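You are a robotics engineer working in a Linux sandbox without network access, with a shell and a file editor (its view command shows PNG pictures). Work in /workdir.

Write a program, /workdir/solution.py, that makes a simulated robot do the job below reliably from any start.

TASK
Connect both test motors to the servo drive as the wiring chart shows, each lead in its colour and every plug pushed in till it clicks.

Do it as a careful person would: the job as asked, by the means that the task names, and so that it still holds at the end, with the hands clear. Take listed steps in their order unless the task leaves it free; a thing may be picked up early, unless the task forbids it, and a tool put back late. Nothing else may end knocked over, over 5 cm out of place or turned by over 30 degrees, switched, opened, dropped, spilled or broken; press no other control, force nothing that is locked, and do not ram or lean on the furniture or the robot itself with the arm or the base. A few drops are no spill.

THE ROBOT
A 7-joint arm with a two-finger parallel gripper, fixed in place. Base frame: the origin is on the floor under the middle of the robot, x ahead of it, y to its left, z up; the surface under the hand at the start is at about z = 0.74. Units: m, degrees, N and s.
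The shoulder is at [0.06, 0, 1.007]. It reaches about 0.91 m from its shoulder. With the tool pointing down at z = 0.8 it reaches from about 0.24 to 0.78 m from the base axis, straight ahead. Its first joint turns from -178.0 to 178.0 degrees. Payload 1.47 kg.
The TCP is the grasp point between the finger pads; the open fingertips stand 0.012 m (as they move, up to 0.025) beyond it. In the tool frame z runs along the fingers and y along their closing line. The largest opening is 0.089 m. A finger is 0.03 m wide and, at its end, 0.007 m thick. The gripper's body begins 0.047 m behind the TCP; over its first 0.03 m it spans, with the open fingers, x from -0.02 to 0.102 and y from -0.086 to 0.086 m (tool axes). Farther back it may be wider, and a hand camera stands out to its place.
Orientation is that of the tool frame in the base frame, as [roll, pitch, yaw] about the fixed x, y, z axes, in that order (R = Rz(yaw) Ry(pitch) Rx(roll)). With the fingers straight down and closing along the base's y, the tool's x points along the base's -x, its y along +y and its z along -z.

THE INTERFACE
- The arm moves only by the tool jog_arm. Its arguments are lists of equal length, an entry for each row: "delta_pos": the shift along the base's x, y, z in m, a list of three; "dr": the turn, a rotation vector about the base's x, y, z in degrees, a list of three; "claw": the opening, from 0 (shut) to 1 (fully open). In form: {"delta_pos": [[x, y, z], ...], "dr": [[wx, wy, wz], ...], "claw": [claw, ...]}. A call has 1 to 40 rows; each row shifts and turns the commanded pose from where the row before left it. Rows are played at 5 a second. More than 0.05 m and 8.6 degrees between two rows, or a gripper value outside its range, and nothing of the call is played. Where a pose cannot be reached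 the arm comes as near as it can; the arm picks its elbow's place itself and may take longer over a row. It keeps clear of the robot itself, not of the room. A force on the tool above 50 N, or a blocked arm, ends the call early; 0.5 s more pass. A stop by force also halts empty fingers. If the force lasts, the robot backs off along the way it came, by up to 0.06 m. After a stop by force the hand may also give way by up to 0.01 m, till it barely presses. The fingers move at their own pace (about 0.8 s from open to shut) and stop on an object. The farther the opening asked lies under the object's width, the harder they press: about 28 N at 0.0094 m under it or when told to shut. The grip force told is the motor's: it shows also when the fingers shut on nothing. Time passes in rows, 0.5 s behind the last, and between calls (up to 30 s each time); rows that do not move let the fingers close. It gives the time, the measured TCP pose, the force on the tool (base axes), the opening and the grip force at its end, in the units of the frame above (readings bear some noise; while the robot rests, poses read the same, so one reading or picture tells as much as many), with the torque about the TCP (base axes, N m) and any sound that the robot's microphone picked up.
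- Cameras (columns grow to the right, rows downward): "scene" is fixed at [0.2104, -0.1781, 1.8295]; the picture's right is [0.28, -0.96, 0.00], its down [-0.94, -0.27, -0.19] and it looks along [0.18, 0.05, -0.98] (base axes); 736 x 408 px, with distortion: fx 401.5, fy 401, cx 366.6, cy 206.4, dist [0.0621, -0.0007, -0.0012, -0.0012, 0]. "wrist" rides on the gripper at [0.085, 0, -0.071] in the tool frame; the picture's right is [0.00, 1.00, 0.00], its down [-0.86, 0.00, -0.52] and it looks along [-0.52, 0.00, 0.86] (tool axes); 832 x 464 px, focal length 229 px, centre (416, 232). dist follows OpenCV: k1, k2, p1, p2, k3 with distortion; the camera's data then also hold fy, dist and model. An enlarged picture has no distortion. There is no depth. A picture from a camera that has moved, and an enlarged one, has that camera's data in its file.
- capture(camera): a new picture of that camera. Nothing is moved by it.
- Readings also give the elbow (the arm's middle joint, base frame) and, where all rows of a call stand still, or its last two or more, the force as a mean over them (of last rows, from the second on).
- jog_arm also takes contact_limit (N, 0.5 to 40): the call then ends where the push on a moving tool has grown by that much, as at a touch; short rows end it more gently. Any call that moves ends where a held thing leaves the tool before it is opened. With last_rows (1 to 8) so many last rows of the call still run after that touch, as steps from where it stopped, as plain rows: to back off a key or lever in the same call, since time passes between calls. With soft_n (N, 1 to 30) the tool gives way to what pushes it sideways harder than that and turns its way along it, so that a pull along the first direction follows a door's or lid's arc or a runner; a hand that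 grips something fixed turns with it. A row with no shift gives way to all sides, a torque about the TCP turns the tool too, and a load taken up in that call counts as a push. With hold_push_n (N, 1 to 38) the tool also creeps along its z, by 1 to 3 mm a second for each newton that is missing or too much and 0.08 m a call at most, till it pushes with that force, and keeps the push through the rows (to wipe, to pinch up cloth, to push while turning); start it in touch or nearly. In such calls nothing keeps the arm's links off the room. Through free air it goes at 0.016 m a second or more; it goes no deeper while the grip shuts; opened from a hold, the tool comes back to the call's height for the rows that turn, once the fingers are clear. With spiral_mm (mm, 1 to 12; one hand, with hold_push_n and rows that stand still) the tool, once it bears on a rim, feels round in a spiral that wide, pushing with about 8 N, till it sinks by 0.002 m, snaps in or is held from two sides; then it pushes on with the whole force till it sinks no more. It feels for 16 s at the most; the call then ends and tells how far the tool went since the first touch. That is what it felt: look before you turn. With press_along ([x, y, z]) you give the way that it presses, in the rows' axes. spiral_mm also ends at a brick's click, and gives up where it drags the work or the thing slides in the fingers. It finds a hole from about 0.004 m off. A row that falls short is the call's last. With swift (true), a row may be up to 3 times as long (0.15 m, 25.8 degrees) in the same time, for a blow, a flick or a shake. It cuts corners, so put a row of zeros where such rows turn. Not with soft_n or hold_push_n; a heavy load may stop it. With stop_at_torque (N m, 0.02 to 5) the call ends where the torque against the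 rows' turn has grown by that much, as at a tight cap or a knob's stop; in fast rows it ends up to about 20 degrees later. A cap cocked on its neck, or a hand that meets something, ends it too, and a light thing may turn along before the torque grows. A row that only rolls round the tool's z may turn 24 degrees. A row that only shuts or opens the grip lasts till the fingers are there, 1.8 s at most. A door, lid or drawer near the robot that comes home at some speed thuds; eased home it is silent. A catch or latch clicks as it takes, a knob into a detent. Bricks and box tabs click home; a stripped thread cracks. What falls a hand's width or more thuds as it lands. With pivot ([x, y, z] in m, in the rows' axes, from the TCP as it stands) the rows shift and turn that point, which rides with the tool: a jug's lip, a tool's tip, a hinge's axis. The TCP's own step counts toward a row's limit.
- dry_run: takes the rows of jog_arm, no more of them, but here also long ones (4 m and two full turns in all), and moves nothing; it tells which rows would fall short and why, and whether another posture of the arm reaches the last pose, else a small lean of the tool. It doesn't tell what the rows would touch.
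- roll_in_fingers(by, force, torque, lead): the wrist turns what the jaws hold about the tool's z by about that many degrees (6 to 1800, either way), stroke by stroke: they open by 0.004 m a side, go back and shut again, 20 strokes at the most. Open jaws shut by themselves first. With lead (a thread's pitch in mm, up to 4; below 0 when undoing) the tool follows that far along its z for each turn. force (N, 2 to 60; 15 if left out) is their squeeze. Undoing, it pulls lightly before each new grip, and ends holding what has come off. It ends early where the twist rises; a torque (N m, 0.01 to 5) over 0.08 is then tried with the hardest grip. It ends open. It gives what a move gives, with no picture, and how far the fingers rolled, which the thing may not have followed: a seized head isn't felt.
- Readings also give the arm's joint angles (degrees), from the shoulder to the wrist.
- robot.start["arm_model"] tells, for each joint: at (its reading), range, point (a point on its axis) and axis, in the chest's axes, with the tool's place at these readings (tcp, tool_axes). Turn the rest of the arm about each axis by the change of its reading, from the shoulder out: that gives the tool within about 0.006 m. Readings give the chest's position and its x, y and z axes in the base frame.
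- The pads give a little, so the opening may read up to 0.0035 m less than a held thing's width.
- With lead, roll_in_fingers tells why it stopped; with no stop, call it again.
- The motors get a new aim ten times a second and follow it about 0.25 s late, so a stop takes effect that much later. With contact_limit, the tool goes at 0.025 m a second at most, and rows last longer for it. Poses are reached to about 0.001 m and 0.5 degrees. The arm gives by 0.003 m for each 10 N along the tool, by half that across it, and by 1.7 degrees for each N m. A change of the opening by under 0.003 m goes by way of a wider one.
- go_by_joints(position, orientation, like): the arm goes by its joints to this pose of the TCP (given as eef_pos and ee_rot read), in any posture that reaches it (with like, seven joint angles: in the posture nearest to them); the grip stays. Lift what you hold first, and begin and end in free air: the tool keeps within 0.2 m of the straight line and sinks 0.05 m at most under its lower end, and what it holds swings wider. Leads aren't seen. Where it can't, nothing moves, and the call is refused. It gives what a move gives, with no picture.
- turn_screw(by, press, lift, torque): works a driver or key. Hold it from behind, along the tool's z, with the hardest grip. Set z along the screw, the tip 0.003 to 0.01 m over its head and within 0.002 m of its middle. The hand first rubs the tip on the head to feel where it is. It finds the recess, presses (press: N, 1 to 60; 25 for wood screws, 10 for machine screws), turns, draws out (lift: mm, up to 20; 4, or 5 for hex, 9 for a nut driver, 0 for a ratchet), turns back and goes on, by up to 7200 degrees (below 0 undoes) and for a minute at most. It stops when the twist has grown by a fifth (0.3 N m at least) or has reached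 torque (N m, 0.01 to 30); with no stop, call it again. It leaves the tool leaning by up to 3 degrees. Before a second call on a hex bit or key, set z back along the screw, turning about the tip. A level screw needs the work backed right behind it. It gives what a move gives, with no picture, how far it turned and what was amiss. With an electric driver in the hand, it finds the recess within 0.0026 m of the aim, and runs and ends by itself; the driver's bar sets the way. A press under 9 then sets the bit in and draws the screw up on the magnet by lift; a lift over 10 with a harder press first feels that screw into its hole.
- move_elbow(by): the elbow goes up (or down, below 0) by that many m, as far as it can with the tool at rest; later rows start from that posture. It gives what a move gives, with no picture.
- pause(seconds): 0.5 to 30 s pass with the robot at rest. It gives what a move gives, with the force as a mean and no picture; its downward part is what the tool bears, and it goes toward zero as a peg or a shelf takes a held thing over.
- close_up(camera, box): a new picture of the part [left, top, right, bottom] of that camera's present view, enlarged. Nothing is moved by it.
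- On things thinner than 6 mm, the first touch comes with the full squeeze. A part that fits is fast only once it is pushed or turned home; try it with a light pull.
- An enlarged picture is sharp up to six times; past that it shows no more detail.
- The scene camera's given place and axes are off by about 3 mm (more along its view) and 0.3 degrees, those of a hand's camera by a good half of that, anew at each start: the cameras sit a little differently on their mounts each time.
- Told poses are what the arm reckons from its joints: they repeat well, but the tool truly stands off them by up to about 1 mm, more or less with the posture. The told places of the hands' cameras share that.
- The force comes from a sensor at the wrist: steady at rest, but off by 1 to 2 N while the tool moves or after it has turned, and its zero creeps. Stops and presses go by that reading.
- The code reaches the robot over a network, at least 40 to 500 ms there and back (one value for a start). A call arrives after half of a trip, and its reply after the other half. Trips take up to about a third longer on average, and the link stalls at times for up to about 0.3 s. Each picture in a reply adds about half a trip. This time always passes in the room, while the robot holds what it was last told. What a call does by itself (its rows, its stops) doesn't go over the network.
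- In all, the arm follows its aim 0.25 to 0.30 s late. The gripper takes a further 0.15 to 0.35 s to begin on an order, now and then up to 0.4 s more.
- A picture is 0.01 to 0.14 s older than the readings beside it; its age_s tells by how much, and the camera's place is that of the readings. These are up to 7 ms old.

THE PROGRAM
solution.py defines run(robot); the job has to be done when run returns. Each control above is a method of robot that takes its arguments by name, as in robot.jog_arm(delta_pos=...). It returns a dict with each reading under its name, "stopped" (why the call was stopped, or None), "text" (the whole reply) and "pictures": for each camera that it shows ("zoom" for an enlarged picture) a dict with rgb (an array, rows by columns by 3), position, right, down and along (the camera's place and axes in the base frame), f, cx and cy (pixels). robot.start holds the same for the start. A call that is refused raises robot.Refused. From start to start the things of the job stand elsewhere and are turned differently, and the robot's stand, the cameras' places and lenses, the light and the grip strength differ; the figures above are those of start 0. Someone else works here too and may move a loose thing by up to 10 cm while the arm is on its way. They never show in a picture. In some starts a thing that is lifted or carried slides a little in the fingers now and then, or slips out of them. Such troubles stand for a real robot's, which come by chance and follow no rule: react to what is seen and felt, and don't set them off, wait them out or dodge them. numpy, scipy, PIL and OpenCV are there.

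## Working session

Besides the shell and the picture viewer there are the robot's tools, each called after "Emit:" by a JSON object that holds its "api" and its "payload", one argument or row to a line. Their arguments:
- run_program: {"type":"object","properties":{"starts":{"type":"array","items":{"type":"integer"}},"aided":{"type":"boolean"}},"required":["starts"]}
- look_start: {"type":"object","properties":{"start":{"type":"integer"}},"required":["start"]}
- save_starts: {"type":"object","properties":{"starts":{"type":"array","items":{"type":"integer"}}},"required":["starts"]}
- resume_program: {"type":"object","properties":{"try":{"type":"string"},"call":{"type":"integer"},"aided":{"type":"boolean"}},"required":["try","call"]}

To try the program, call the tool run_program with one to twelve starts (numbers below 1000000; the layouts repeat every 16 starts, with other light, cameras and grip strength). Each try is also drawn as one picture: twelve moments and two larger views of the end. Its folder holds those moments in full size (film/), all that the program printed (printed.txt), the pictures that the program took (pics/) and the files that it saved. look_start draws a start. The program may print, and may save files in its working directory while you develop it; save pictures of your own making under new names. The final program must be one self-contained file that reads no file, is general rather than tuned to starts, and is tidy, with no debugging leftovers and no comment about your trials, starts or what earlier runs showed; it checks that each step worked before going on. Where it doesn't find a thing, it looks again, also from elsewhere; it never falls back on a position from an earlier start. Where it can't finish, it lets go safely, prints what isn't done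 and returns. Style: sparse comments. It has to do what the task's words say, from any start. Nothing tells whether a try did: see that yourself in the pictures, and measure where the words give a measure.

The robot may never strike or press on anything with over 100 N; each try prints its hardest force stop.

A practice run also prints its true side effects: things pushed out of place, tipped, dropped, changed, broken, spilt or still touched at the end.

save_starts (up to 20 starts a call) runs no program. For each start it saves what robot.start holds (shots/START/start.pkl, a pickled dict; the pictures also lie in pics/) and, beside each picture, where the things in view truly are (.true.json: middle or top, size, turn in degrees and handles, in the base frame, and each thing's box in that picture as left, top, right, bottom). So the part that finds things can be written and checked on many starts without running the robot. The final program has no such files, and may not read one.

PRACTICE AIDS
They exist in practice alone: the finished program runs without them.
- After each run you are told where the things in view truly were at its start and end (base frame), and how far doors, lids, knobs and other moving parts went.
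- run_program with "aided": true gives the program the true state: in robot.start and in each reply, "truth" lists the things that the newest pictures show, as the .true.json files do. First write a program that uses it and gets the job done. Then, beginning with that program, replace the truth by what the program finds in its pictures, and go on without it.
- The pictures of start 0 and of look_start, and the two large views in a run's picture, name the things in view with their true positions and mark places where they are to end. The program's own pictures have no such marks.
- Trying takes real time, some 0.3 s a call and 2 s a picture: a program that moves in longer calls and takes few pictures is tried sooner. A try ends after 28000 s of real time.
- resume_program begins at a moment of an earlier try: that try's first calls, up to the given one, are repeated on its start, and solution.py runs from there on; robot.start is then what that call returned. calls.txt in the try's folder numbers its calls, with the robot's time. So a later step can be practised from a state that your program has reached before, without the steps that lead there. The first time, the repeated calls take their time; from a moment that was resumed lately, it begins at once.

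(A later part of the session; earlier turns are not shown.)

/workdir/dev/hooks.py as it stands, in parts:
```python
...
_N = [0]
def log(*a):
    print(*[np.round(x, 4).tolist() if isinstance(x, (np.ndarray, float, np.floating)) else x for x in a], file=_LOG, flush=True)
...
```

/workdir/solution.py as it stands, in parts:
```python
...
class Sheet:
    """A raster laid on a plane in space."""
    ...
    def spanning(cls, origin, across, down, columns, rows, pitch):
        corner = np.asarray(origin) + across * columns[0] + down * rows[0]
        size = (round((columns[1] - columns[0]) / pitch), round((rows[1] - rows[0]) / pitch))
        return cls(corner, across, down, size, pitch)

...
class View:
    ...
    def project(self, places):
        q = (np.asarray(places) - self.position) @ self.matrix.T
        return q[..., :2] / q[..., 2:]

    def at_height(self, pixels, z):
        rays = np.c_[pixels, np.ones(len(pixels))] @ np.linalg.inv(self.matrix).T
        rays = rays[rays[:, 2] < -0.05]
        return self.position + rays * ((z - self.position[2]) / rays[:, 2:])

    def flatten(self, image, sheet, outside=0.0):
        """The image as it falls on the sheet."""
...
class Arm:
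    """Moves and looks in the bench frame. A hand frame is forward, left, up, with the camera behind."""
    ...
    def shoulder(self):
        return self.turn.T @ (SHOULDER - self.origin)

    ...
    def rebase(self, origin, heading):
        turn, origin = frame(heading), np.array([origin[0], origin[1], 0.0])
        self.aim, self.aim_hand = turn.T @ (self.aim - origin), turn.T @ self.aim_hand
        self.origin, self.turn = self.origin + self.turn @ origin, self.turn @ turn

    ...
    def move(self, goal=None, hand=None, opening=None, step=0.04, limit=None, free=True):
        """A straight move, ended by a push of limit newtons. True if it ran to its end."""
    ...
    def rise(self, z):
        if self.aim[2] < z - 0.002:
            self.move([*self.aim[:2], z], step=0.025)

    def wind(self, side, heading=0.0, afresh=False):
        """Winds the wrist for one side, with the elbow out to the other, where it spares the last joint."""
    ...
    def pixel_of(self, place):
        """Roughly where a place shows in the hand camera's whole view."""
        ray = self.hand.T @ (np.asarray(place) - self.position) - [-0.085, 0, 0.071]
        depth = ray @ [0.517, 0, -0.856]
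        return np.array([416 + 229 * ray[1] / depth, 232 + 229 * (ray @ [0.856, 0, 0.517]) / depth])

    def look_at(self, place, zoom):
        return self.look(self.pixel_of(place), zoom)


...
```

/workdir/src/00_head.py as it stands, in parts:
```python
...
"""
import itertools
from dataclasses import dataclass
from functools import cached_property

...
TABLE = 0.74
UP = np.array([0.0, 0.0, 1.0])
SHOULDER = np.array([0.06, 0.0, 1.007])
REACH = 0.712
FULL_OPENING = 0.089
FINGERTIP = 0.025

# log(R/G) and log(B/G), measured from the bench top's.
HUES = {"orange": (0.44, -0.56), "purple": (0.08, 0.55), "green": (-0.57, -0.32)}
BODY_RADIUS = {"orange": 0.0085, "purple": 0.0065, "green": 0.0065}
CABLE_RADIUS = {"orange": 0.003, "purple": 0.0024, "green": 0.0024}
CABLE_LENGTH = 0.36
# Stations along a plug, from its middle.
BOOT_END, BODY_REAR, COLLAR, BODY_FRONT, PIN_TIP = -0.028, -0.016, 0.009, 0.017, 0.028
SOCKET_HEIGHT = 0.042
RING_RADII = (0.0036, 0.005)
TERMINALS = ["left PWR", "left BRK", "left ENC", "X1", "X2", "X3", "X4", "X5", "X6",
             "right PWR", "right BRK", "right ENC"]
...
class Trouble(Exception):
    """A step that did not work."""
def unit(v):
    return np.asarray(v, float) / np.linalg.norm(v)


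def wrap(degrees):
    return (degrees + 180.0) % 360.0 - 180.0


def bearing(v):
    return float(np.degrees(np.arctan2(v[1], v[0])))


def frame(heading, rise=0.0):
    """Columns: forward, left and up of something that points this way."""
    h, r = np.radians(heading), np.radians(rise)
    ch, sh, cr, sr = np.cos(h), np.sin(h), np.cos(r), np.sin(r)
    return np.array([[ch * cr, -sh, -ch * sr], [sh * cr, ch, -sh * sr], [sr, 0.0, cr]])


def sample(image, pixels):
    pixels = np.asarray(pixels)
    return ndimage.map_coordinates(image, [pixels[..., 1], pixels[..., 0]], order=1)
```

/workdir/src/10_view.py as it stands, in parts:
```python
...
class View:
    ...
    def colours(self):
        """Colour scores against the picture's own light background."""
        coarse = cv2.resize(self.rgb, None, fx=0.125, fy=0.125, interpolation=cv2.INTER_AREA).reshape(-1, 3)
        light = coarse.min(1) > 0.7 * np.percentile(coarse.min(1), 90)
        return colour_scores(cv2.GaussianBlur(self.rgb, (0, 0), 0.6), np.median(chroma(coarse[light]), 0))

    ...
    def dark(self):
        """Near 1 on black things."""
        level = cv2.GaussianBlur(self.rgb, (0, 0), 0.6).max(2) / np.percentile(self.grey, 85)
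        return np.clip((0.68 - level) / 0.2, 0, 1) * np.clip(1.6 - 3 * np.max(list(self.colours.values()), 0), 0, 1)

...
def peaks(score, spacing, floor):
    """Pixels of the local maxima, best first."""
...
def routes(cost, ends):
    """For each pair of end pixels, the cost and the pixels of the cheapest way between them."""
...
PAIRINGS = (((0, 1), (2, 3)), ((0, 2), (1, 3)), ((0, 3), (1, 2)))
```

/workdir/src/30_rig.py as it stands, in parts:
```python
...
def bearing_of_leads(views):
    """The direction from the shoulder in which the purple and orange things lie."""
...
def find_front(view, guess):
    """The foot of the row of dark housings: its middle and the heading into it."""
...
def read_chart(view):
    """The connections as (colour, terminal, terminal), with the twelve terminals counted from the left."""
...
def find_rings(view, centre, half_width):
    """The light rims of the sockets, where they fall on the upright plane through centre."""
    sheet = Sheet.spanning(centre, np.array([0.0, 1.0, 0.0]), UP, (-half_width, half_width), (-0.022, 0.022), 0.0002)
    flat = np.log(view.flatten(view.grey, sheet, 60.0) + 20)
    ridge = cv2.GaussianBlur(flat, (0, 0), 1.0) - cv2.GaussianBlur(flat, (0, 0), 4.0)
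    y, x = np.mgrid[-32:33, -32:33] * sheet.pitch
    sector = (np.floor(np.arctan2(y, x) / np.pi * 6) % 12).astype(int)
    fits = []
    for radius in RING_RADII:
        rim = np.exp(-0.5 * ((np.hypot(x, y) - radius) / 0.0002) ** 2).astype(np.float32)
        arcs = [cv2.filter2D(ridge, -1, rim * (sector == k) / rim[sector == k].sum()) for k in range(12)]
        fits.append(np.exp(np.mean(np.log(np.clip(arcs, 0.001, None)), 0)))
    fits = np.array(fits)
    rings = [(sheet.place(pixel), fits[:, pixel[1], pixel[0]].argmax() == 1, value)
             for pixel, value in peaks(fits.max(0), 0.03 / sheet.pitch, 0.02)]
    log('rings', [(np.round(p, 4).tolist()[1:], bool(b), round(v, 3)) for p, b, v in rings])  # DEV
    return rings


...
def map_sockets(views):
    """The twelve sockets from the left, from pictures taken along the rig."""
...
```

```bash
cd /workdir; sed -i 's/RING_RADII = .*/RING_RADII = (0.00375, 0.00515)/' src/00_head.py; sed -i 's|0.03 / sheet.pitch, 0.02)|0.03 / sheet.pitch, 0.05)|' src/30_rig.py
cat > src/40_plug.py <<'EOF'
# ---------------------------------------------------------------- plugs

CIRCLE = np.array([[0.0, np.cos(a), np.sin(a)] for a in np.linspace(0, 2 * np.pi, 32, endpoint=False)])


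@dataclass(eq=False)
class Plug:
    colour: str
    centre: np.ndarray
    heading: float
    rise: float = 0.0
    terminal: int | None = None

    @classmethod
    def seated_in(cls, socket, colour, terminal=None):
        return cls(colour, socket.mouth - BODY_FRONT * frame(socket.heading)[:, 0], socket.heading, 0.0, terminal)

    @property
    def axes(self):
        return frame(self.heading, self.rise)

    @property
    def radius(self):
        return BODY_RADIUS[self.colour]

    def at(self, station):
        return self.centre + np.multiply.outer(station, self.axes[:, 0])

    def moved(self, turn, shift):
        axis = turn @ self.axes[:, 0]
        return Plug(self.colour, turn @ self.centre + shift, bearing(axis), np.degrees(np.arcsin(axis[2])))

    def outline(self):
        """Points along its flanks and its axis."""
        body = self.at(np.linspace(BODY_REAR, BODY_FRONT, 8))
        flank = self.radius * self.axes[:, 1]
        return np.vstack([body + flank, body - flank, self.at(np.linspace(BOOT_END, PIN_TIP, 12))])

    def parts(self):
        """Its convex parts, each as what it looks like and the (station, radius) of its circles."""
        r, cable = self.radius, CABLE_RADIUS[self.colour]
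        return (("colour", ((BOOT_END - 0.005, cable), (BOOT_END, cable))),
                ("black", ((BOOT_END, cable + 0.0006), (BODY_REAR, 0.62 * r))),
                ("colour", ((BODY_REAR, r - 0.0015), (BODY_REAR + 0.002, r), (COLLAR, r))),
                ("metal", ((COLLAR, r), (BODY_FRONT - 0.001, r))),
                ("colour", ((BODY_FRONT - 0.001, r), (BODY_FRONT, r - 0.001))),
                ("metal", ((BODY_FRONT, 0.47 * r), (PIN_TIP, 0.47 * r))))


class Evidence:
    """How well a plug's pose explains the part of a picture around a first guess."""
    INK = {"colour": (255, 0, 0), "black": (0, 255, 0), "metal": (0, 0, 0)}

    def __init__(self, view, guess):
        self.view = view
        box = view.project(np.vstack([guess.at(s) + 0.02 * CIRCLE @ guess.axes.T for s in (-0.045, 0.035)]))
        self.corner = np.clip(box.min(0), 0, [830, 462]).astype(int)
        end = np.maximum(box.max(0).astype(int), self.corner + 2)
        crop = np.s_[self.corner[1]:end[1], self.corner[0]:end[0]]
        own = np.clip((view.colours[guess.colour][crop] - 0.45) / 0.2, -1, 1)
        hidden = np.max([s[crop] for name, s in view.colours.items() if name != guess.colour], 0) > 0.4
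        black = np.minimum(1.4 * view.dark[crop] - 0.7, -own)
        self.weights = np.dstack([own, black, 0 * own]) * ~hidden[..., None] / np.float32(255)
        self.area = max(float(self.draw(guess).sum()) / 255, 50.0)

    def draw(self, plug):
        canvas = np.zeros(self.weights.shape, np.uint8)
        axes = plug.axes
        circle, eye = CIRCLE @ axes.T, (self.view.position - plug.centre) @ axes[:, 0]
        for look, circles in sorted(plug.parts(), key=lambda part: -max(part[1][0][0] - eye, eye - part[1][-1][0])):
            points = np.vstack([plug.centre + station * axes[:, 0] + radius * circle for station, radius in circles])
            pixels = self.view.project(points) - self.corner
            outward = pixels - pixels.mean(0)
            pixels -= 0.6 * np.clip(outward / (0.3 * np.abs(outward).max(0)), -1, 1)  # OpenCV draws that much wider
            cv2.fillConvexPoly(canvas, cv2.convexHull(np.int32(pixels * 64)), self.INK[look], cv2.LINE_AA, 6)
        return canvas

    def score(self, plug):
        return float(np.vdot(self.weights, self.draw(plug).astype(np.float32))) / self.area


def fit_plug(views, pose_of, steps, starts=None):
    """The plug pose_of(values) that fits the pictures best, and how well: near 1 if it is plainly there."""
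    steps = np.asarray(steps, float)
    evidence = [Evidence(view, pose_of(0 * steps)) for view in views]

    def misfit(x):
        plug = pose_of(x * steps)
        return -np.mean([e.score(plug) for e in evidence])

    x = min((np.asarray(start) / steps for start in starts or [0 * steps]), key=misfit)
    for size in (1.0, -0.4):
        simplex = np.vstack([x, x + size * np.eye(len(x))])
        x = optimize.minimize(misfit, x, method="Nelder-Mead",
                              options={"initial_simplex": simplex, "xatol": 0.02, "fatol": 2e-4, "maxfev": 300}).x
    return pose_of(x * steps), min(e.score(pose_of(x * steps)) for e in evidence)


EOF
cat > src/50_survey.py <<'EOF'
# ---------------------------------------------------------------- the leads on the bench

def lattice(stations, offsets):
    return np.array(list(itertools.product(stations, offsets)))


def resample(path, spacing):
    run = np.r_[0, np.cumsum(np.linalg.norm(np.diff(path, axis=0), axis=1))]
    stations = np.linspace(0, run[-1], max(round(run[-1] / spacing), 3) + 1)
    return np.column_stack([np.interp(stations, run, column) for column in path.T])


def draped(path, ends):
    """Heights along a cable, which comes down from each seated plug to the bench."""
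    run = np.arange(len(path)) * LINK
    lift = np.zeros(len(path))
    for plug, distance in zip(ends, (run, run[::-1])):
        if plug.terminal is not None:
            lift = np.maximum(lift, np.cos(np.minimum(distance / 0.15, 1) * np.pi / 2) ** 2)
    return TABLE + 0.003 + lift * (SOCKET_HEIGHT - 0.003)


@dataclass(eq=False)
class Lead:
    ends: list
    path: np.ndarray
    goals: tuple = ()

    def points(self):
        return np.vstack([self.path] + [plug.outline() for plug in self.ends])


class Survey:
    """The bench from above, out of pictures that were all taken from one place."""

    def __init__(self, views):
        self.eye = views[0].position
        self.sheet = Sheet.spanning([0, 0, TABLE + 0.007], *np.eye(3)[:2], (-0.48, 0.03), (-0.66, 0.66), 0.0015)
        self.colours = {name: np.max([v.flatten(v.colours[name], self.sheet) for v in views], 0) for name in HUES}
        self.dark = np.max([v.flatten(v.dark, self.sheet) for v in views], 0)

    def slid_to(self, places, z):
        """Places moved along their lines of sight to another height."""
        rays = np.asarray(places) - self.eye
        return self.eye + rays * np.expand_dims((z - self.eye[2]) / rays[..., 2], -1)

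    def pixel(self, places):
        return self.sheet.pixel(self.slid_to(places, self.sheet.corner[2]))

    def others(self, colour):
        return np.max([s for name, s in self.colours.items() if name != colour], 0)

    def loose_plugs(self, colour, seated):
        """The likeliest plugs of a colour apart from the seated ones, best first, each with its score."""
        own = np.clip(self.colours[colour] / 0.7, 0, 1)
        other = np.clip((self.others(colour) - 0.25) / 0.4, 0, 1)
        thick = (cv2.GaussianBlur(own, (0, 0), 2.2) > 0.5).astype(np.uint8)
        for plug in seated:
            a, b = self.pixel(plug.at(np.array([BOOT_END, BODY_FRONT]))).round().astype(int).tolist()
            cv2.line(thick, a, b, 0, 13)
        centres = np.argwhere(thick)[:, ::-1]
        if not len(centres):
            return []
        r, body = BODY_RADIUS[colour], np.linspace(-0.013, 0.006, 6)
        template = ((np.maximum(own, 0.6 * other), 1.0, lattice(body, np.array([-1, -0.5, 0.5, 1]) * (r - 0.0015))),
                    (own, -0.7, lattice(body, (-r - 0.004, r + 0.004))),
                    (np.maximum(self.dark, 0.4 * other) - 0.5 * own, 0.5, lattice((-0.025, -0.022, -0.019), (-0.001, 0.001))),
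                    (own, -0.5, lattice((0.013, 0.021, 0.025), (-0.002, 0.002))),
                    (np.maximum(own, 0.6 * other), 0.2, lattice((-0.036, -0.032), (0.0,))))
        best, headings = np.zeros(own.shape, np.float32), np.zeros(own.shape)
        for heading in range(-180, 180, 6):
            turn = frame(heading)[:2, :2] / self.sheet.pitch
            score = sum(weight * sample(image, centres[:, None] + points @ turn.T).mean(1)
                        for image, weight, points in template)
            better = score > best[centres[:, 1], centres[:, 0]]
            best[centres[better, 1], centres[better, 0]] = score[better]
            headings[centres[better, 1], centres[better, 0]] = heading
        plugs = []
        for pixel, score in itertools.islice(peaks(best, 0.012 / self.sheet.pitch, 0.6), 8):
            centre = np.r_[self.sheet.place(pixel)[:2], TABLE + r]
            plugs.append((Plug(colour, centre, headings[pixel[1], pixel[0]]), score))
        return plugs

    def trace(self, plugs, connections):
        """Pairs the four plugs of a colour by following their cables, and gives each lead its connection."""
        colour = plugs[0].colour
        own, other = (cv2.dilate(m, np.ones((2, 2), np.uint8))[::2, ::2] for m in (self.colours[colour], self.others(colour)))
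        cost = np.where(own > 0.4, 2.0 - own, np.where((other > 0.4) | (self.dark[::2, ::2] > 0.7), 4.0, 12.0))
        ways = routes(cost, self.pixel([plug.at(BOOT_END) for plug in plugs]) / 2)
        paths = {pair: self.sheet.place(ndimage.gaussian_filter1d(2.0 * way, 1.5, axis=0, mode="nearest"))
                 for pair, (_, way) in ways.items()}

        def doubt(pair, connection):
            ends = [plugs[i] for i in pair]
            if any(plug.terminal not in (None, *connection) for plug in ends):
                return np.inf
            length = np.linalg.norm(np.diff(paths[pair], axis=0), axis=1).sum()
            unseen = ways[pair][0] * 2 * self.sheet.pitch - length
            lean = (ends[0].centre[1] + ends[1].centre[1]) * np.sign(np.mean(connection) - 5.5)
            return unseen + 2 * abs(length - CABLE_LENGTH) + lean

        choices = [list(zip(order, connections)) for pairing in PAIRINGS for order in (pairing, pairing[::-1])]
        log('   pairing', colour, [round(float(sum(doubt(*part) for part in c)), 2) for c in choices])  # DEV
        leads = []
        for pair, connection in min(choices, key=lambda choice: sum(doubt(*part) for part in choice)):
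            ends, path = [plugs[i] for i in pair], resample(paths[pair], LINK)
            goals = connection if ends[0].centre[1] > ends[1].centre[1] else connection[::-1]
            if any(plug.terminal not in (None, goal) for plug, goal in zip(ends, goals)):
                goals = goals[::-1]
            leads.append(Lead(ends, self.slid_to(path, draped(path, ends)), goals))
        return leads


EOF
cat > src/60_plan.py <<'EOF'
# ---------------------------------------------------------------- planning

def room_for_fingers(centre, heading, opening, points):
    """How far the points lie outside the patch that the two fingers cover; below 0 if one is inside."""
    if not len(points):
        return 1.0
    local = np.abs((points[:, :2] - centre[:2]) @ frame(heading)[:2, :2])
    return float((local - [0.015, opening / 2 + 0.007]).max(1).min())


def room_at_plug(plug, points):
    return max(room_for_fingers(plug.at(station), plug.heading, 2 * plug.radius + 0.007, points)
               for station in GRIP_STATIONS)


def hand_is_clear(position, hand, opening, seated):
    """Whether the hand in this pose keeps off the housings and the seated plugs."""
    slices = ((-FINGERTIP, 0.015, 0.007), (-0.005, 0.015, 0.013), (0.015, 0.015, 0.022),
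              (0.03, 0.018, 0.034), (0.047, 0.02, 0.05), (0.077, 0.04, 0.06))
    corners = [(a * depth, b * (opening / 2 + width), z) for z, depth, width in slices for a in (-1, 1) for b in (-1, 1)]
    points = position + np.array(corners + [(-0.104, b * 0.025, 0.057) for b in (-1, 1)]) @ hand.T
    tops = TABLE + np.where(points[:, 0] < 0.006, 0.079, 0.108)
    if np.any((points[:, 0] > -0.0015) & (np.abs(points[:, 1]) < 0.39) & (points[:, 2] < tops)):
        return False
    for plug in seated:
        local = (plug.outline() + plug.radius * UP - position) @ hand
        width = np.interp(local[:, 2], [s[0] for s in slices], [s[2] for s in slices])
        if np.any((local[:, 2] > -FINGERTIP) & (np.abs(local[:, 0]) < 0.018) & (np.abs(local[:, 1]) < opening / 2 + width)):
            return False
    return True


def lean_needed(position, shoulder):
    """Degrees by which the fingers must swing outward for the arm to reach this place."""
    height = position[2] + 0.15 - shoulder[2]
    span = 0.076 + np.sqrt(max((REACH - 0.076) ** 2 - height ** 2, 0.0))
    return max(0.0, np.degrees((np.linalg.norm((position - shoulder)[:2]) - span) / 0.15))


def bent_cable(first, second):
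    """The smooth curve that a cable takes between two plugs."""
    start, end = first.at(BOOT_END)[:2], second.at(BOOT_END)[:2]
    count = round(CABLE_LENGTH / LINK)
    t = (np.arange(count) + 0.5) / count
    way = 1 if (end - start) @ frame(first.heading + wrap(second.heading - first.heading) / 2)[:2, 1] < 0 else -1
    even = np.radians(first.heading + 180 + (180 * way + wrap(second.heading - first.heading)) * t)

    def curve(bends):
        angle = even + bends[0] * np.sin(np.pi * t) + bends[1] * np.sin(2 * np.pi * t)
        return start + LINK * np.cumsum(np.c_[np.cos(angle), np.sin(angle)], 0)

    path = curve(optimize.least_squares(lambda bends: np.r_[curve(bends)[-1] - end, 0.002 * bends], [0.0, 0.0]).x)
    return np.c_[path, draped(path, (first, second))]


def choose_plug(leads, sockets, side, setbacks):
    """The (lead, end) to plug in next: the first of the order in which cables bury the fewest loose plugs."""
    loose = [(lead, end) for lead in leads for end in (0, 1) if lead.ends[end].terminal is None]
    states = np.arange(1 << len(loose))
    cost = np.zeros((len(states), len(loose)))
    for lead in leads:
        bits = [1 << loose.index((lead, end)) if (lead, end) in loose else 0 for end in (0, 1)]
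        for done in {0, bits[0], bits[1], sum(bits)}:
            ends = [Plug.seated_in(sockets[goal], plug.colour, goal) if done & bit else plug
                    for plug, goal, bit in zip(lead.ends, lead.goals, bits)]
            path = bent_cable(*ends) if done else lead.path
            seated = [plug for plug in ends if plug.terminal is not None]
            now = states & sum(bits) == done
            cost[now] += 0.02 * (len(seated) == 1)
            for i, (owner, end) in enumerate(loose):
                plug = owner.ends[end]
                if not hand_is_clear(plug.at(GRIP_STATIONS[0]) + 0.02 * UP, plug.axes, 0.026, seated):
                    cost[now, i] += 1.0
                elif owner is not lead:
                    room = room_at_plug(plug, Lead(ends, path).points()) - 0.003
                    cost[now, i] += 0.5 - 0.5 * np.tanh(room / (0.014 if done else 0.004))
    rest = np.zeros(len(states))
    for state in states[-2::-1]:
        rest[state] = min(cost[state, i] + rest[state | 1 << i] for i in range(len(loose)) if not state >> i & 1)

    def total(i):
        lead, end = loose[i]
        crossing = np.sign(5.5 - np.mean(lead.goals)) != side
        return 1.2 * cost[0, i] + rest[1 << i] + 0.04 * crossing + 0.3 * setbacks[lead.goals[end]]

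    log('   plan', {TERMINALS[l.goals[e]]: (round(cost[0, i], 2).item(), round(total(i), 2).item()) for i, (l, e) in enumerate(loose)})  # DEV
    return loose[min(range(len(loose)), key=total)]


def trailed(chain, shifts):
    """Where a chain of points comes to lie when its last one is drawn along each of the shifts."""
    links = np.linalg.norm(np.diff(chain, axis=0), axis=1)
    chains = np.repeat(chain[None], len(shifts), 0)
    for _ in range(20):
        chains[:, -1] += shifts / 20
        for i in range(len(chain) - 2, -1, -1):
            back = chains[:, i] - chains[:, i + 1]
            chains[:, i] = chains[:, i + 1] + back * (links[i] / np.linalg.norm(back, axis=1))[:, None]
    return chains


def good_place(plug, shoulder):
    x, y, _ = plug.centre
    return -0.25 < x < -0.06 and abs(y) < 0.44 and 0.27 < np.linalg.norm((plug.centre - shoulder)[:2]) < 0.68


def plan_pull(lead, end, leads, shoulder):
    """For a plug that can't be gripped: where to pinch its cable, the cable's heading there, and the shift."""
    plug, partner = lead.ends[end], lead.ends[1 - end]
    path = lead.path[::-1] if end else lead.path
    foreign = np.vstack([other.points() for other in leads if other is not lead] + [partner.outline()])
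    seated = [p for other in leads for p in other.ends if p.terminal is not None]
    best = (-np.inf, None)
    for k in range(1, min(len(path) - 18, 46), 2):
        heading = bearing(path[max(k - 2, 0)] - path[k + 2])
        grip = np.r_[path[k, :2], TABLE + FINGERTIP]
        room = room_for_fingers(grip, heading, PINCH_OPENING, np.vstack([foreign, path[k + 10:]])) - 0.003
        if room < -0.002 or lean_needed(grip, shoulder) > 0 or not hand_is_clear(grip, frame(heading), PINCH_OPENING, seated):
            continue
        chain = np.vstack([plug.at(0.005), plug.at(BOOT_END), path[k:0:-4][::-1]])[:, :2]
        shifts = np.array([length * frame(heading + 180 + turn)[:2, 0]
                           for length in np.arange(0.03, 0.19, 0.015) for turn in range(-80, 81, 20)])
        for shift, points in zip(shifts, trailed(chain, shifts)):
            way = unit(points[0] - points[1])
            after = Plug(plug.colour, np.r_[points[0] - 0.005 * way, plug.centre[2]], bearing(way))
            tether = (len(path) - 1 - k) * LINK - np.linalg.norm(points[-1] - path[-1, :2])
            if not good_place(after, shoulder) or (partner.terminal is not None and tether < 0.015):
                continue
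            if not 0.22 < np.linalg.norm(points[-1] - shoulder[:2]) < 0.69:
                continue
            worth = (min(room_at_plug(after, foreign), 0.02) + 1.5 * min(room, 0.005) - 0.05 * k * LINK
                     - 0.06 * np.linalg.norm(shift) - 0.0001 * abs(after.heading))
            if worth > best[0]:
                best = (worth, (path[k], heading, np.r_[shift, 0.0]))
                note = (k, room, shift, after.centre, after.heading, room_at_plug(after, foreign))  # DEV
    if best[1] is None:
        raise Trouble("its cable offers no free hold")
    log('   pull', best[0], *note)  # DEV
    return best[1]


def plan_rest(lead, end, leads, near, shoulder):
    """A free place on the bench to lay a held plug down."""
    plug, partner = lead.ends[end], lead.ends[1 - end]
    foreign = np.vstack([other.points() for other in leads if other is not lead] + [partner.outline()])
    places = [Plug(plug.colour, np.array([x, near[1] + y, TABLE + plug.radius]), 0.0)
              for x in np.arange(-0.24, -0.07, 0.01) for y in np.arange(-0.15, 0.151, 0.01)]
    places = [p for p in places if good_place(p, shoulder) and np.linalg.norm(p.centre - partner.centre) < 0.27]
    if not places:
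        raise Trouble("there is no place to lay the plug down")
    return max(places, key=lambda p: min(room_at_plug(p, foreign), 0.015) - 0.05 * np.linalg.norm(p.centre - near))


EOF
python3 - <<'EOF'
s=open('/workdir/src/00_head.py').read()
s=s.replace("CABLE_LENGTH = 0.36\n","CABLE_LENGTH = 0.36\nLINK = 0.005\n")
s=s.replace("SOCKET_HEIGHT = 0.042\n","GRIP_STATIONS = (-0.006, -0.003, -0.01, -0.014)\nPINCH_OPENING = 0.016\nSOCKET_HEIGHT = 0.042\n")
s=s.replace("FINGERTIP = 0.025\n","FINGERTIP = 0.025\nCARRY_Z = TABLE + 0.085\nCLEAR_Z = TABLE + 0.15\n")
s=s.replace("import itertools\n","import itertools\nfrom collections import Counter\n")
open('/workdir/src/00_head.py','w').write(s)
EOF
cat > src/70_job.py <<'EOF'
# ---------------------------------------------------------------- the job

def retry(step, variants):
    """Runs step with one variant after the other until it works."""
    for variant in variants[:-1]:
        try:
            return step(variant)
        except Trouble as trouble:
            print(f"Looking again: {trouble}.")
    return step(variants[-1])


class Job:
    def __init__(self, robot):
        self.robot, self.arm = robot, Arm(robot)
        self.wiring, self.sockets, self.leads = [], [], []
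        self.seated = {}
        self.setbacks = Counter()

    # ---- getting to know the rig

    def prepare(self):
        arm = self.arm
        guess = bearing_of_leads([View(picture) for picture in self.robot.start["pictures"].values()])
        if guess is None:
            guess = bearing(arm.position - SHOULDER)
        arm.grip(FULL_OPENING)
        arm.rebase(*retry(self.find_rig, [guess + turn for turn in (0, -30, 30, -65, 65)]))
        self.wiring = retry(self.look_at_chart, [(0.0, 2.4), (0.08, 1.9), (-0.08, 1.9), (0.0, 3.0)])
        log('wiring', self.wiring)  # DEV
        try:
            retry(self.calibrate, [(-0.2, 0.0), (-0.22, 0.05), (-0.18, -0.05), (-0.25, 0.1)])
        except Trouble as trouble:
            print(f"Going by the camera's told place: {trouble}.")
        self.sockets = retry(self.look_at_sockets, [7, 10, 13])

    def find_rig(self, guess):
        arm = self.arm
        arm.wind(arm.side, guess, afresh=True)
        arm.move(SHOULDER + 0.38 * frame(guess)[:, 0] + 0.08 * UP, frame(guess, 18))
        middle, heading = find_front(arm.look(), guess)
        arm.move(middle - 0.17 * frame(heading)[:, 0] + 0.33 * UP, frame(heading, 12))
        return find_front(arm.look(), heading)

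    def look_at_chart(self, variant):
        y, zoom = variant
        self.arm.move([-0.11, y, TABLE + 0.42], frame(0, 30))
        return read_chart(self.arm.look_at([0.2, 0.0, TABLE + 0.14], zoom))

    def calibrate(self, place):
        self.arm.move([*place, CLEAR_Z - 0.03], frame(0))
        self.arm.calibrate()

    def look_at_sockets(self, stops):
        arm, views = self.arm, []
        for y in arm.side * np.linspace(0.32, -0.32, stops):
            place = np.array([-0.03, y, CLEAR_Z - 0.025])
            if bearing(place - arm.shoulder) * arm.side < -15:
                arm.wind(-arm.side)
            arm.move(place, frame(0))
            views.append(arm.look_at([0.0, y, TABLE + SOCKET_HEIGHT], 2.0))
        sockets = map_sockets(views)
        for colour, *terminals in self.wiring:
            if any(sockets[k].wide != (colour == "orange") for k in terminals):
                raise Trouble(f"a socket for the {colour} plugs seems to be of another size")
        return sockets

    # ---- looking over the leads

    def survey(self, y):
        arm = self.arm
        arm.rise(CLEAR_Z - 0.02)
        arm.move([-0.125, y, TABLE + 0.36], frame(0, -12), FULL_OPENING, step=0.045)
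        tiles = [arm.look((u, 0), 1.75) for u in sorted({min(arm.pixel_of([-0.1, -0.62, TABLE])[0] + 238, 416),
                                                         max(arm.pixel_of([-0.1, 0.62, TABLE])[0] - 238, 416)})]
        survey = Survey(tiles)
        seated = list(self.seated.values())
        leads = []
        for colour in HUES:
            plugs = [plug for plug in seated if plug.colour == colour]
            found = survey.loose_plugs(colour, seated)
            log('   found', colour, 4 - len(plugs), [(*np.round(p.centre[:2], 3).tolist(), int(p.heading), round(s, 2)) for p, s in found])  # DEV
            plugs += [plug for plug, _ in found[:4 - len(plugs)]]
            if len(plugs) < 4:
                raise Trouble(f"a {colour} plug is not in view")
            leads += survey.trace(plugs, [tuple(wire[1:]) for wire in self.wiring if wire[0] == colour])
        self.leads = leads
        dev_survey(self, survey, tiles)  # DEV

    def look_over(self):
        middle = self.arm.shoulder[1]
        retry(self.survey, [y * self.arm.side + 0.3 * middle for y in (0.15, 0.0, 0.3, -0.12)])

    # ---- taking a plug

    def reachable(self, position, heading):
        """The hand frame for this heading, leaning as far as the arm's reach asks."""
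        outward = frame(bearing(position - self.arm.shoulder))
        return outward @ frame(0, lean_needed(position, self.arm.shoulder)) @ outward.T @ frame(heading)

    def wind_for(self, poses):
        """Winds the wrist for the side on which all these (place, heading) poses leave it most play."""
        arm = self.arm

        def play(side):
            return min(side * wrap(bearing(place - arm.shoulder) - heading)
                       + np.interp(np.linalg.norm((place - arm.shoulder)[:2]), (0.45, 0.6, 0.72), (42, 28, 0))
                       for place, heading in poses)

        side = arm.side if play(arm.side) > min(15, play(-arm.side)) else -arm.side
        arm.wind(side)
        return play(side)

    def look_down_on(self, place, heading, opening):
        """Two close pictures: from straight above, and with the fingers over the place."""
        arm = self.arm
        above = np.r_[place[:2], CLEAR_Z]
        tilt = 0.0
        while tilt < 30 and lean_needed(above + 0.085 * frame(heading)[:, 0], arm.shoulder) > tilt:
            tilt += 5.0
        hand = frame(heading, tilt)
        goal = above + (hand @ [0.085, 0, -0.071]) * [1, 1, 0]
        while lean_needed(goal, arm.shoulder) > 0.6 * tilt:
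            goal = goal - 0.005 * frame(bearing(goal - arm.shoulder))[:, 0]
        if not arm.move(goal, hand, opening):
            raise Trouble("the hand could not get above it")
        top = arm.look_at(place, 3.0)
        hover = np.r_[place[:2], CARRY_Z + 0.01]
        hand = self.reachable(hover, heading)
        if goal[0] > -0.04:
            arm.move(np.r_[place[:2], CLEAR_Z - 0.02], hand)
        if not arm.move(hover, hand):
            raise Trouble("the hand could not get above it")
        return top, arm.look_at(place, 3.0)

    def examine(self, plug):
        """The plug's exact pose, and what lies around it as seen from above."""
        views = self.look_down_on(plug.at(GRIP_STATIONS[0]), plug.heading, 2 * plug.radius + 0.008)
        starts = [(a, b, 0, 0, 0) for a in (-0.004, 0, 0.004) for b in (-0.004, 0, 0.004)]
        exact, score = fit_plug(views, lambda v: Plug(plug.colour, plug.centre + v[:3], plug.heading + v[3], v[4]),
                                (0.002, 0.002, 0.002, 5.0, 4.0), starts)
        dev_truth(self, 'examine', exact, score)  # DEV
        if score < 0.3:
            raise Trouble("it is no longer where it was seen")
        top = views[0]
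        points = []
        for colour, scores in top.colours.items():
            mask = cv2.erode((scores > 0.5).astype(np.uint8), np.ones((3, 3), np.uint8))[::2, ::2]
            seen = top.at_height(2.0 * np.argwhere(mask)[:, ::-1], exact.centre[2])
            if colour == plug.colour:
                local = (seen - exact.centre) @ frame(exact.heading)
                seen = seen[(np.abs(local[:, 1]) > plug.radius + 0.002) | (np.abs(local[:, 0]) > 0.045)]
            points.append(seen)
        points += [other.outline() for lead in self.leads for other in lead.ends if other is not plug]
        return exact, np.vstack(points)

    def grip_pose(self, plug, obstacles):
        """The hand's pose for gripping the plug, or None if there is no room for the fingers."""
        opening, best = 2 * plug.radius + 0.008, (-0.0015, None)
        for rank, station in enumerate(GRIP_STATIONS):
            middle = plug.at(station)
            hand = self.reachable(middle + 0.02 * UP, plug.heading)
            position = middle + (FINGERTIP - 0.007) * hand[:, 2]
            lowest = TABLE + 0.0012 + FINGERTIP * hand[2, 2] + np.abs(hand[2, :2]) @ [0.015, opening / 2 + 0.007]
            position[2] = max(position[2], lowest)
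            room = room_for_fingers(middle, plug.heading, opening, obstacles)
            log('   room', station, room, hand_is_clear(position, hand, opening, self.seated.values()), hand[2, 2])  # DEV
            worth = min(room, 0.002) - 0.0001 * rank
            if worth > best[0] and hand[2, 2] > 0.996 and hand_is_clear(position, hand, opening, self.seated.values()):
                best = (worth, (position, hand))
        return best[1]

    def pick(self, plug, position, hand):
        """Grips and lifts the plug. Gives its pose in the hand."""
        arm = self.arm
        arm.move(np.r_[position[:2], CARRY_Z - 0.01], hand)
        arm.move(position, step=0.005, limit=6.0, free=False)
        if arm.position[2] - FINGERTIP > plug.centre[2] - 0.002:
            raise Trouble("the fingers met something on their way down")
        arm.grip(0.0)
        if abs(arm.width + 0.0005 - 2 * plug.radius) > 0.002:
            raise Trouble(f"the fingers closed to {arm.width * 1000:.1f} mm")
        held = plug.moved(arm.hand.T, -arm.hand.T @ arm.position)
        arm.move(np.r_[arm.aim[:2], CARRY_Z], step=0.012)
        self.check_grip(plug)
        return Plug(plug.colour, held.centre * [1, 0, 1], 0.0, held.rise)

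    def check_grip(self, plug):
        if self.arm.width < 2 * plug.radius - 0.004:
            raise Trouble("it slipped out of the fingers")

    def let_go(self):
        """Opens the fingers a little, low over the bench if they hold something, and rises."""
        arm = self.arm
        if arm.opening == 0.0 and arm.width > 0.002:
            arm.move(np.r_[min(arm.aim[0], -0.06), arm.aim[1], TABLE + FINGERTIP + 0.003],
                     step=0.005, limit=6.0, free=False)
        if arm.opening == 0.0:
            arm.grip(max(arm.width + 0.009, 0.012))
        arm.rise(CLEAR_Z - 0.02)

    def lay_down(self, lead, end, held):
        arm = self.arm
        rest = plan_rest(lead, end, self.leads, arm.position, arm.shoulder)
        position = rest.centre - rest.axes @ held.centre
        arm.rise(CARRY_Z)
        arm.move(np.r_[position[:2], CARRY_Z], rest.axes, step=0.012)
        self.let_go()

    def pull_free(self, lead, end):
        """Draws a buried or hemmed-in plug into the open by its cable."""
        arm, colour = self.arm, lead.ends[end].colour
        place, heading, shift = plan_pull(lead, end, self.leads, arm.shoulder)
        if abs(heading) > 100:
            heading = wrap(heading + 180)
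        arm.rise(CLEAR_Z)
        self.wind_for([(place, heading), (place + shift, heading)])
        views = self.look_down_on(place, heading, PINCH_OPENING)
        seen = views[0].at_height(np.argwhere(views[0].colours[colour] > 0.5)[:, ::-1], place[2])
        local = (seen - place) @ frame(heading)
        local = local[(np.abs(local[:, 0]) < 0.014) & (np.abs(local[:, 1]) < 0.011)]
        if len(local) < 300:
            raise Trouble("its cable is no longer where it was seen")
        slope, offset = np.polyfit(local[:, 0], local[:, 1], 1)
        place = place + offset * frame(heading)[:, 1]
        arm.move(np.r_[place[:2], CARRY_Z - 0.01], frame(heading + np.degrees(np.arctan(slope))))
        arm.move(np.r_[place[:2], max(TABLE + 0.0005, place[2] - 0.015) + FINGERTIP], step=0.005, limit=6.0, free=False)
        arm.grip(0.0)
        if not 0.002 < arm.width < 0.012:
            raise Trouble(f"the fingers closed to {arm.width * 1000:.1f} mm on its cable")
        arm.move(arm.aim + 0.008 * UP, step=0.005, free=False)
        arm.move(arm.aim + shift, step=0.005, limit=8.0, free=False)
        self.let_go()

    # ---- plugging in

    def pose_at(self, socket, held, gap):
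        """The hand's pose that holds the pin's tip this far in front of the socket."""
        axes = frame(socket.heading)
        hand = axes @ held.axes.T
        return socket.mouth - gap * axes[:, 0] - hand @ held.at(PIN_TIP), hand

    def look_in_hand(self, held):
        """The plug's pose between the fingers as it is now, and the picture."""
        arm = self.arm
        self.check_grip(held)
        view = arm.look((416, 295), 3.4)
        position, hand = arm.position, arm.hand
        sight = unit(held.centre - hand.T @ (view.position - position)) * [1, 0, 1]
        square = np.cross(sight, [0, 1, 0])

        def pose_of(v):
            centre = held.centre + v[0] * square + v[1] * sight + [0, v[3], 0]
            return Plug(held.colour, centre, 0.0, held.rise + v[2]).moved(hand, position)

        starts = [(a, 0, tilt, 0) for a in np.arange(-0.01, 0.0101, 0.002) for tilt in (-20, -10, 0, 10, 20)]
        plug, score = fit_plug([view], pose_of, (0.001, 0.002, 3.0, 0.0005), starts)
        dev_truth(self, 'inhand', plug, score)  # DEV
        if score < 0.5:
            raise Trouble("it does not lie properly between the fingers")
        log('   held was', held.centre, held.rise, 'now', plug.moved(hand.T, -hand.T @ position))  # DEV
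        return plug.moved(hand.T, -hand.T @ position), view

    def depth_in(self, socket, held):
        tip = self.arm.position + self.arm.hand @ held.at(PIN_TIP)
        return (tip - socket.mouth) @ frame(socket.heading)[:, 0]

    def push_home(self, socket, held):
        """Pushes the pin in. True once it has clicked."""
        arm, inward = self.arm, frame(socket.heading)[:, 0]
        position, hand = self.pose_at(socket, held, 0.003)
        arm.move(position, hand, step=0.005)
        arm.move(arm.aim + 0.02 * inward, step=0.002, limit=18.0, free=False)
        for limit in (8.0, 8.0, None):
            depth = self.depth_in(socket, held)
            log('   depth', depth, arm.force)  # DEV
            if "snap" in arm.reading["text"] or "click" in arm.reading["text"]:
                return True
            if depth < 0.003 or limit is None:
                return False
            arm.move(arm.aim + 0.004 * inward, step=0.001, free=False)

    def plug_in(self, lead, end, held):
        arm, terminal = self.arm, lead.goals[end]
        socket = self.sockets[terminal]
        position, hand = self.pose_at(socket, held, 0.012)
        if not arm.move(np.r_[position[:2], CARRY_Z], hand, step=0.012):
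            self.check_grip(held)
            self.lay_down(lead, end, held)
            raise Trouble("the arm could not carry it to the socket")
        for attempt in range(4):
            arm.move(*self.pose_at(socket, held, 0.012), step=0.008)
            held, view = self.look_in_hand(held)
            rings = find_rings(view, socket.mouth, 0.012)
            log('   ring', [r[0] - socket.mouth for r in rings])  # DEV
            if abs(held.rise) > 20 or not hand_is_clear(*self.pose_at(socket, held, BODY_FRONT - PIN_TIP), arm.width, []):
                break
            if self.push_home(socket, held):
                self.seated[terminal] = Plug.seated_in(socket, held.colour, terminal)
                arm.move(arm.position, free=False)
                arm.grip(2 * held.radius + 0.01)
                arm.move(arm.aim + [-0.003, 0, 0.07], step=0.02)
                return
        self.lay_down(lead, end, held)
        raise Trouble("it did not go in as it was held")

    def work_on(self, lead, end):
        plug, socket = lead.ends[end], self.sockets[lead.goals[end]]
        self.wind_for([(plug.centre, plug.heading), (socket.mouth - [0.03, 0, 0], socket.heading)])
        plug, obstacles = self.examine(plug)
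        pose = self.grip_pose(plug, obstacles)
        if pose is None:
            self.pull_free(lead, end)
            return
        self.plug_in(lead, end, self.pick(plug, *pose))

    def connect_all(self):
        for _ in range(24):
            if len(self.seated) == len(TERMINALS):
                break
            self.look_over()
            lead, end = choose_plug(self.leads, self.sockets, self.arm.side, self.setbacks)
            log('WORK', lead.ends[end].colour, TERMINALS[lead.goals[end]], lead.ends[end].centre, lead.ends[end].heading)  # DEV
            try:
                self.work_on(lead, end)
            except Trouble as trouble:
                print(f"The {lead.ends[end].colour} plug for {TERMINALS[lead.goals[end]]}: {trouble}.")
                log('TROUBLE', trouble)  # DEV
                self.setbacks[lead.goals[end]] += 1
                self.let_go()
        self.look_over()


EOF
cat > src/90_run.py <<'EOF'
def run(robot):
    job = Job(robot)
    try:
        job.prepare()
        job.connect_all()
    except Trouble as trouble:
        print(f"Stopping: {trouble}.")
    job.let_go()
    missing = [name for k, name in enumerate(TERMINALS) if k not in job.seated]
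    print(f"Not plugged in: {', '.join(missing)}." if missing else "All twelve plugs have clicked in as the chart shows.")
EOF
cat >> dev/hooks.py <<'EOF'
def dev_truth(job, tag, plug, score):
    arm = job.arm; T = [t for t in job.robot.truth or [] if t['name'] == plug.colour + ' plug']
    msg = ''
    if T:
        t = min(T, key=lambda t: np.linalg.norm(arm.turn.T @ (np.array(t['centre']) - arm.origin) - plug.centre))
        err = plug.centre - arm.turn.T @ (np.array(t['centre']) - arm.origin)
        msg = 'err mm %s yaw %.1f tilt %s' % (np.round(err * 1000, 1).tolist(), (plug.heading + bearing(arm.turn[:, 0]) - t['yaw']) % 180 - 90, t['tilt'])
    log('  ', tag, plug.centre, round(plug.heading, 1), round(plug.rise, 1), 'score', round(score, 2), msg)
def dev_survey(job, survey, tiles):
    im = np.max([v.flatten(v.rgb, survey.sheet) for v in tiles], 0)
    im = cv2.resize(np.ascontiguousarray(im[:, :, ::-1].astype(np.uint8)), None, fx=1.5, fy=1.5)
    for lead in job.leads:
        for p in survey.pixel(lead.path[::2]): cv2.circle(im, (p * 1.5 + .25).round().astype(int).tolist(), 1, (255, 255, 255), -1)
        for e in lead.ends:
            a, b = (survey.pixel(e.at(np.array([0, 0.04]))) * 1.5 + .25).round().astype(int).tolist()
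            cv2.line(im, a, b, (0, 0, 255) if e.terminal is None else (255, 0, 0), 1)
    log('   lengths', [round(len(l.path) * LINK, 3) for l in job.leads])
    cv2.imwrite('s%04d.jpg' % _N[0], im.transpose(1, 0, 2)[::-1, ::-1][:440, 90:-90])
EOF
cat > dev/build.sh <<'EOF'
#!/bin/bash
cd /workdir
if [ "$1" = final ]; then cat src/*.py | grep -v '# DEV$' > solution.py; else cat src/*.py dev/hooks.py > solution.py; fi
python3 -m py_compile solution.py; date
EOF
chmod +x dev/build.sh; dev/build.sh
```

```text
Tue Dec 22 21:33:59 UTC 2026
```

Emit:
{"api": "run_program", "payload": {
  "starts": [0],
  "aided": true
}}

```text
start 0: the program ran to its end; ended at 954 s after 664 calls; force stops 0; side effects: none; picture: runs/010_start0/film.png
truly, at the start (base frame, m): purple brake lead middle [0.394, 0.103, 0.743]; purple plug middle [0.499, 0.17, 0.746], turned -77.0 degrees; purple plug middle [0.518, 0.092, 0.746], turned -77.0 degrees; orange power lead middle [0.42, 0.219, 0.744]; orange plug middle [0.514, 0.299, 0.748], turned -69.0 degrees; orange plug middle [0.543, 0.224, 0.748], turned -69.0 degrees; green encoder lead middle [0.357, -0.012, 0.743]; green plug middle [0.469, 0.041, 0.746], turned -83.0 degrees; green plug middle [0.478, -0.038, 0.746], turned -83.0 degrees; orange power lead middle [0.398, -0.113, 0.746]; orange plug middle [0.519, -0.098, 0.748], turned -101.0 degrees; orange plug middle [0.505, -0.177, 0.748], turned -104.0 degrees; green encoder lead middle [0.379, -0.457, 0.743]; green plug middle [0.469, -0.371, 0.746], turned -65.0 degrees; green plug middle [0.503, -0.443, 0.746], turned -65.0 degrees; purple brake lead middle [0.293, -0.174, 0.743]
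truly, at the end (base frame, m): purple brake lead middle [0.462, 0.144, 0.76]; purple plug middle [0.573, 0.223, 0.782], turned -90.0 degrees; purple plug middle [0.573, 0.063, 0.782], turned -90.0 degrees; orange power lead middle [0.437, 0.225, 0.76]; orange plug middle [0.571, 0.272, 0.782], turned -89.0 degrees; orange plug middle [0.321, 0.274, 0.748], turned 61.0 degrees; green encoder lead middle [0.467, 0.067, 0.766]; green plug middle [0.573, 0.172, 0.782], turned -90.0 degrees; green plug middle [0.573, -0.038, 0.782], turned -90.0 degrees; orange power lead middle [0.467, -0.192, 0.761]; orange plug middle [0.573, -0.089, 0.781], turned -87.0 degrees; orange plug middle [0.573, -0.297, 0.781], turned -92.0 degrees; green encoder lead middle [0.447, -0.281, 0.75]; green plug middle [0.421, -0.242, 0.746], turned -141.0 degrees; green plug middle [0.52, -0.152, 0.747], turned 133.0 degrees; purple brake lead middle [0.435, -0.285, 0.754]
The green plug for right ENC: it is no longer where it was seen.
The green plug for X5: it did not go in as it was held.
The orange plug for X2: its cable offers no free hold.
The purple plug for X6: it did not go in as it was held.
The purple plug for X6: it did not go in as it was held.
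The purple plug for X6: it did not go in as it was held.
The purple plug for X6: it did not go in as it was held.
The green plug for X5: it did not go in as it was held.
The green plug for X5: it did not go in as it was held.
The green plug for X5: it did not go in as it was held.
The green plug for X5: it did not go in as it was held.
The green plug for X5: it did not go in as it was held.
Not plugged in: X2, X5, X6.
```

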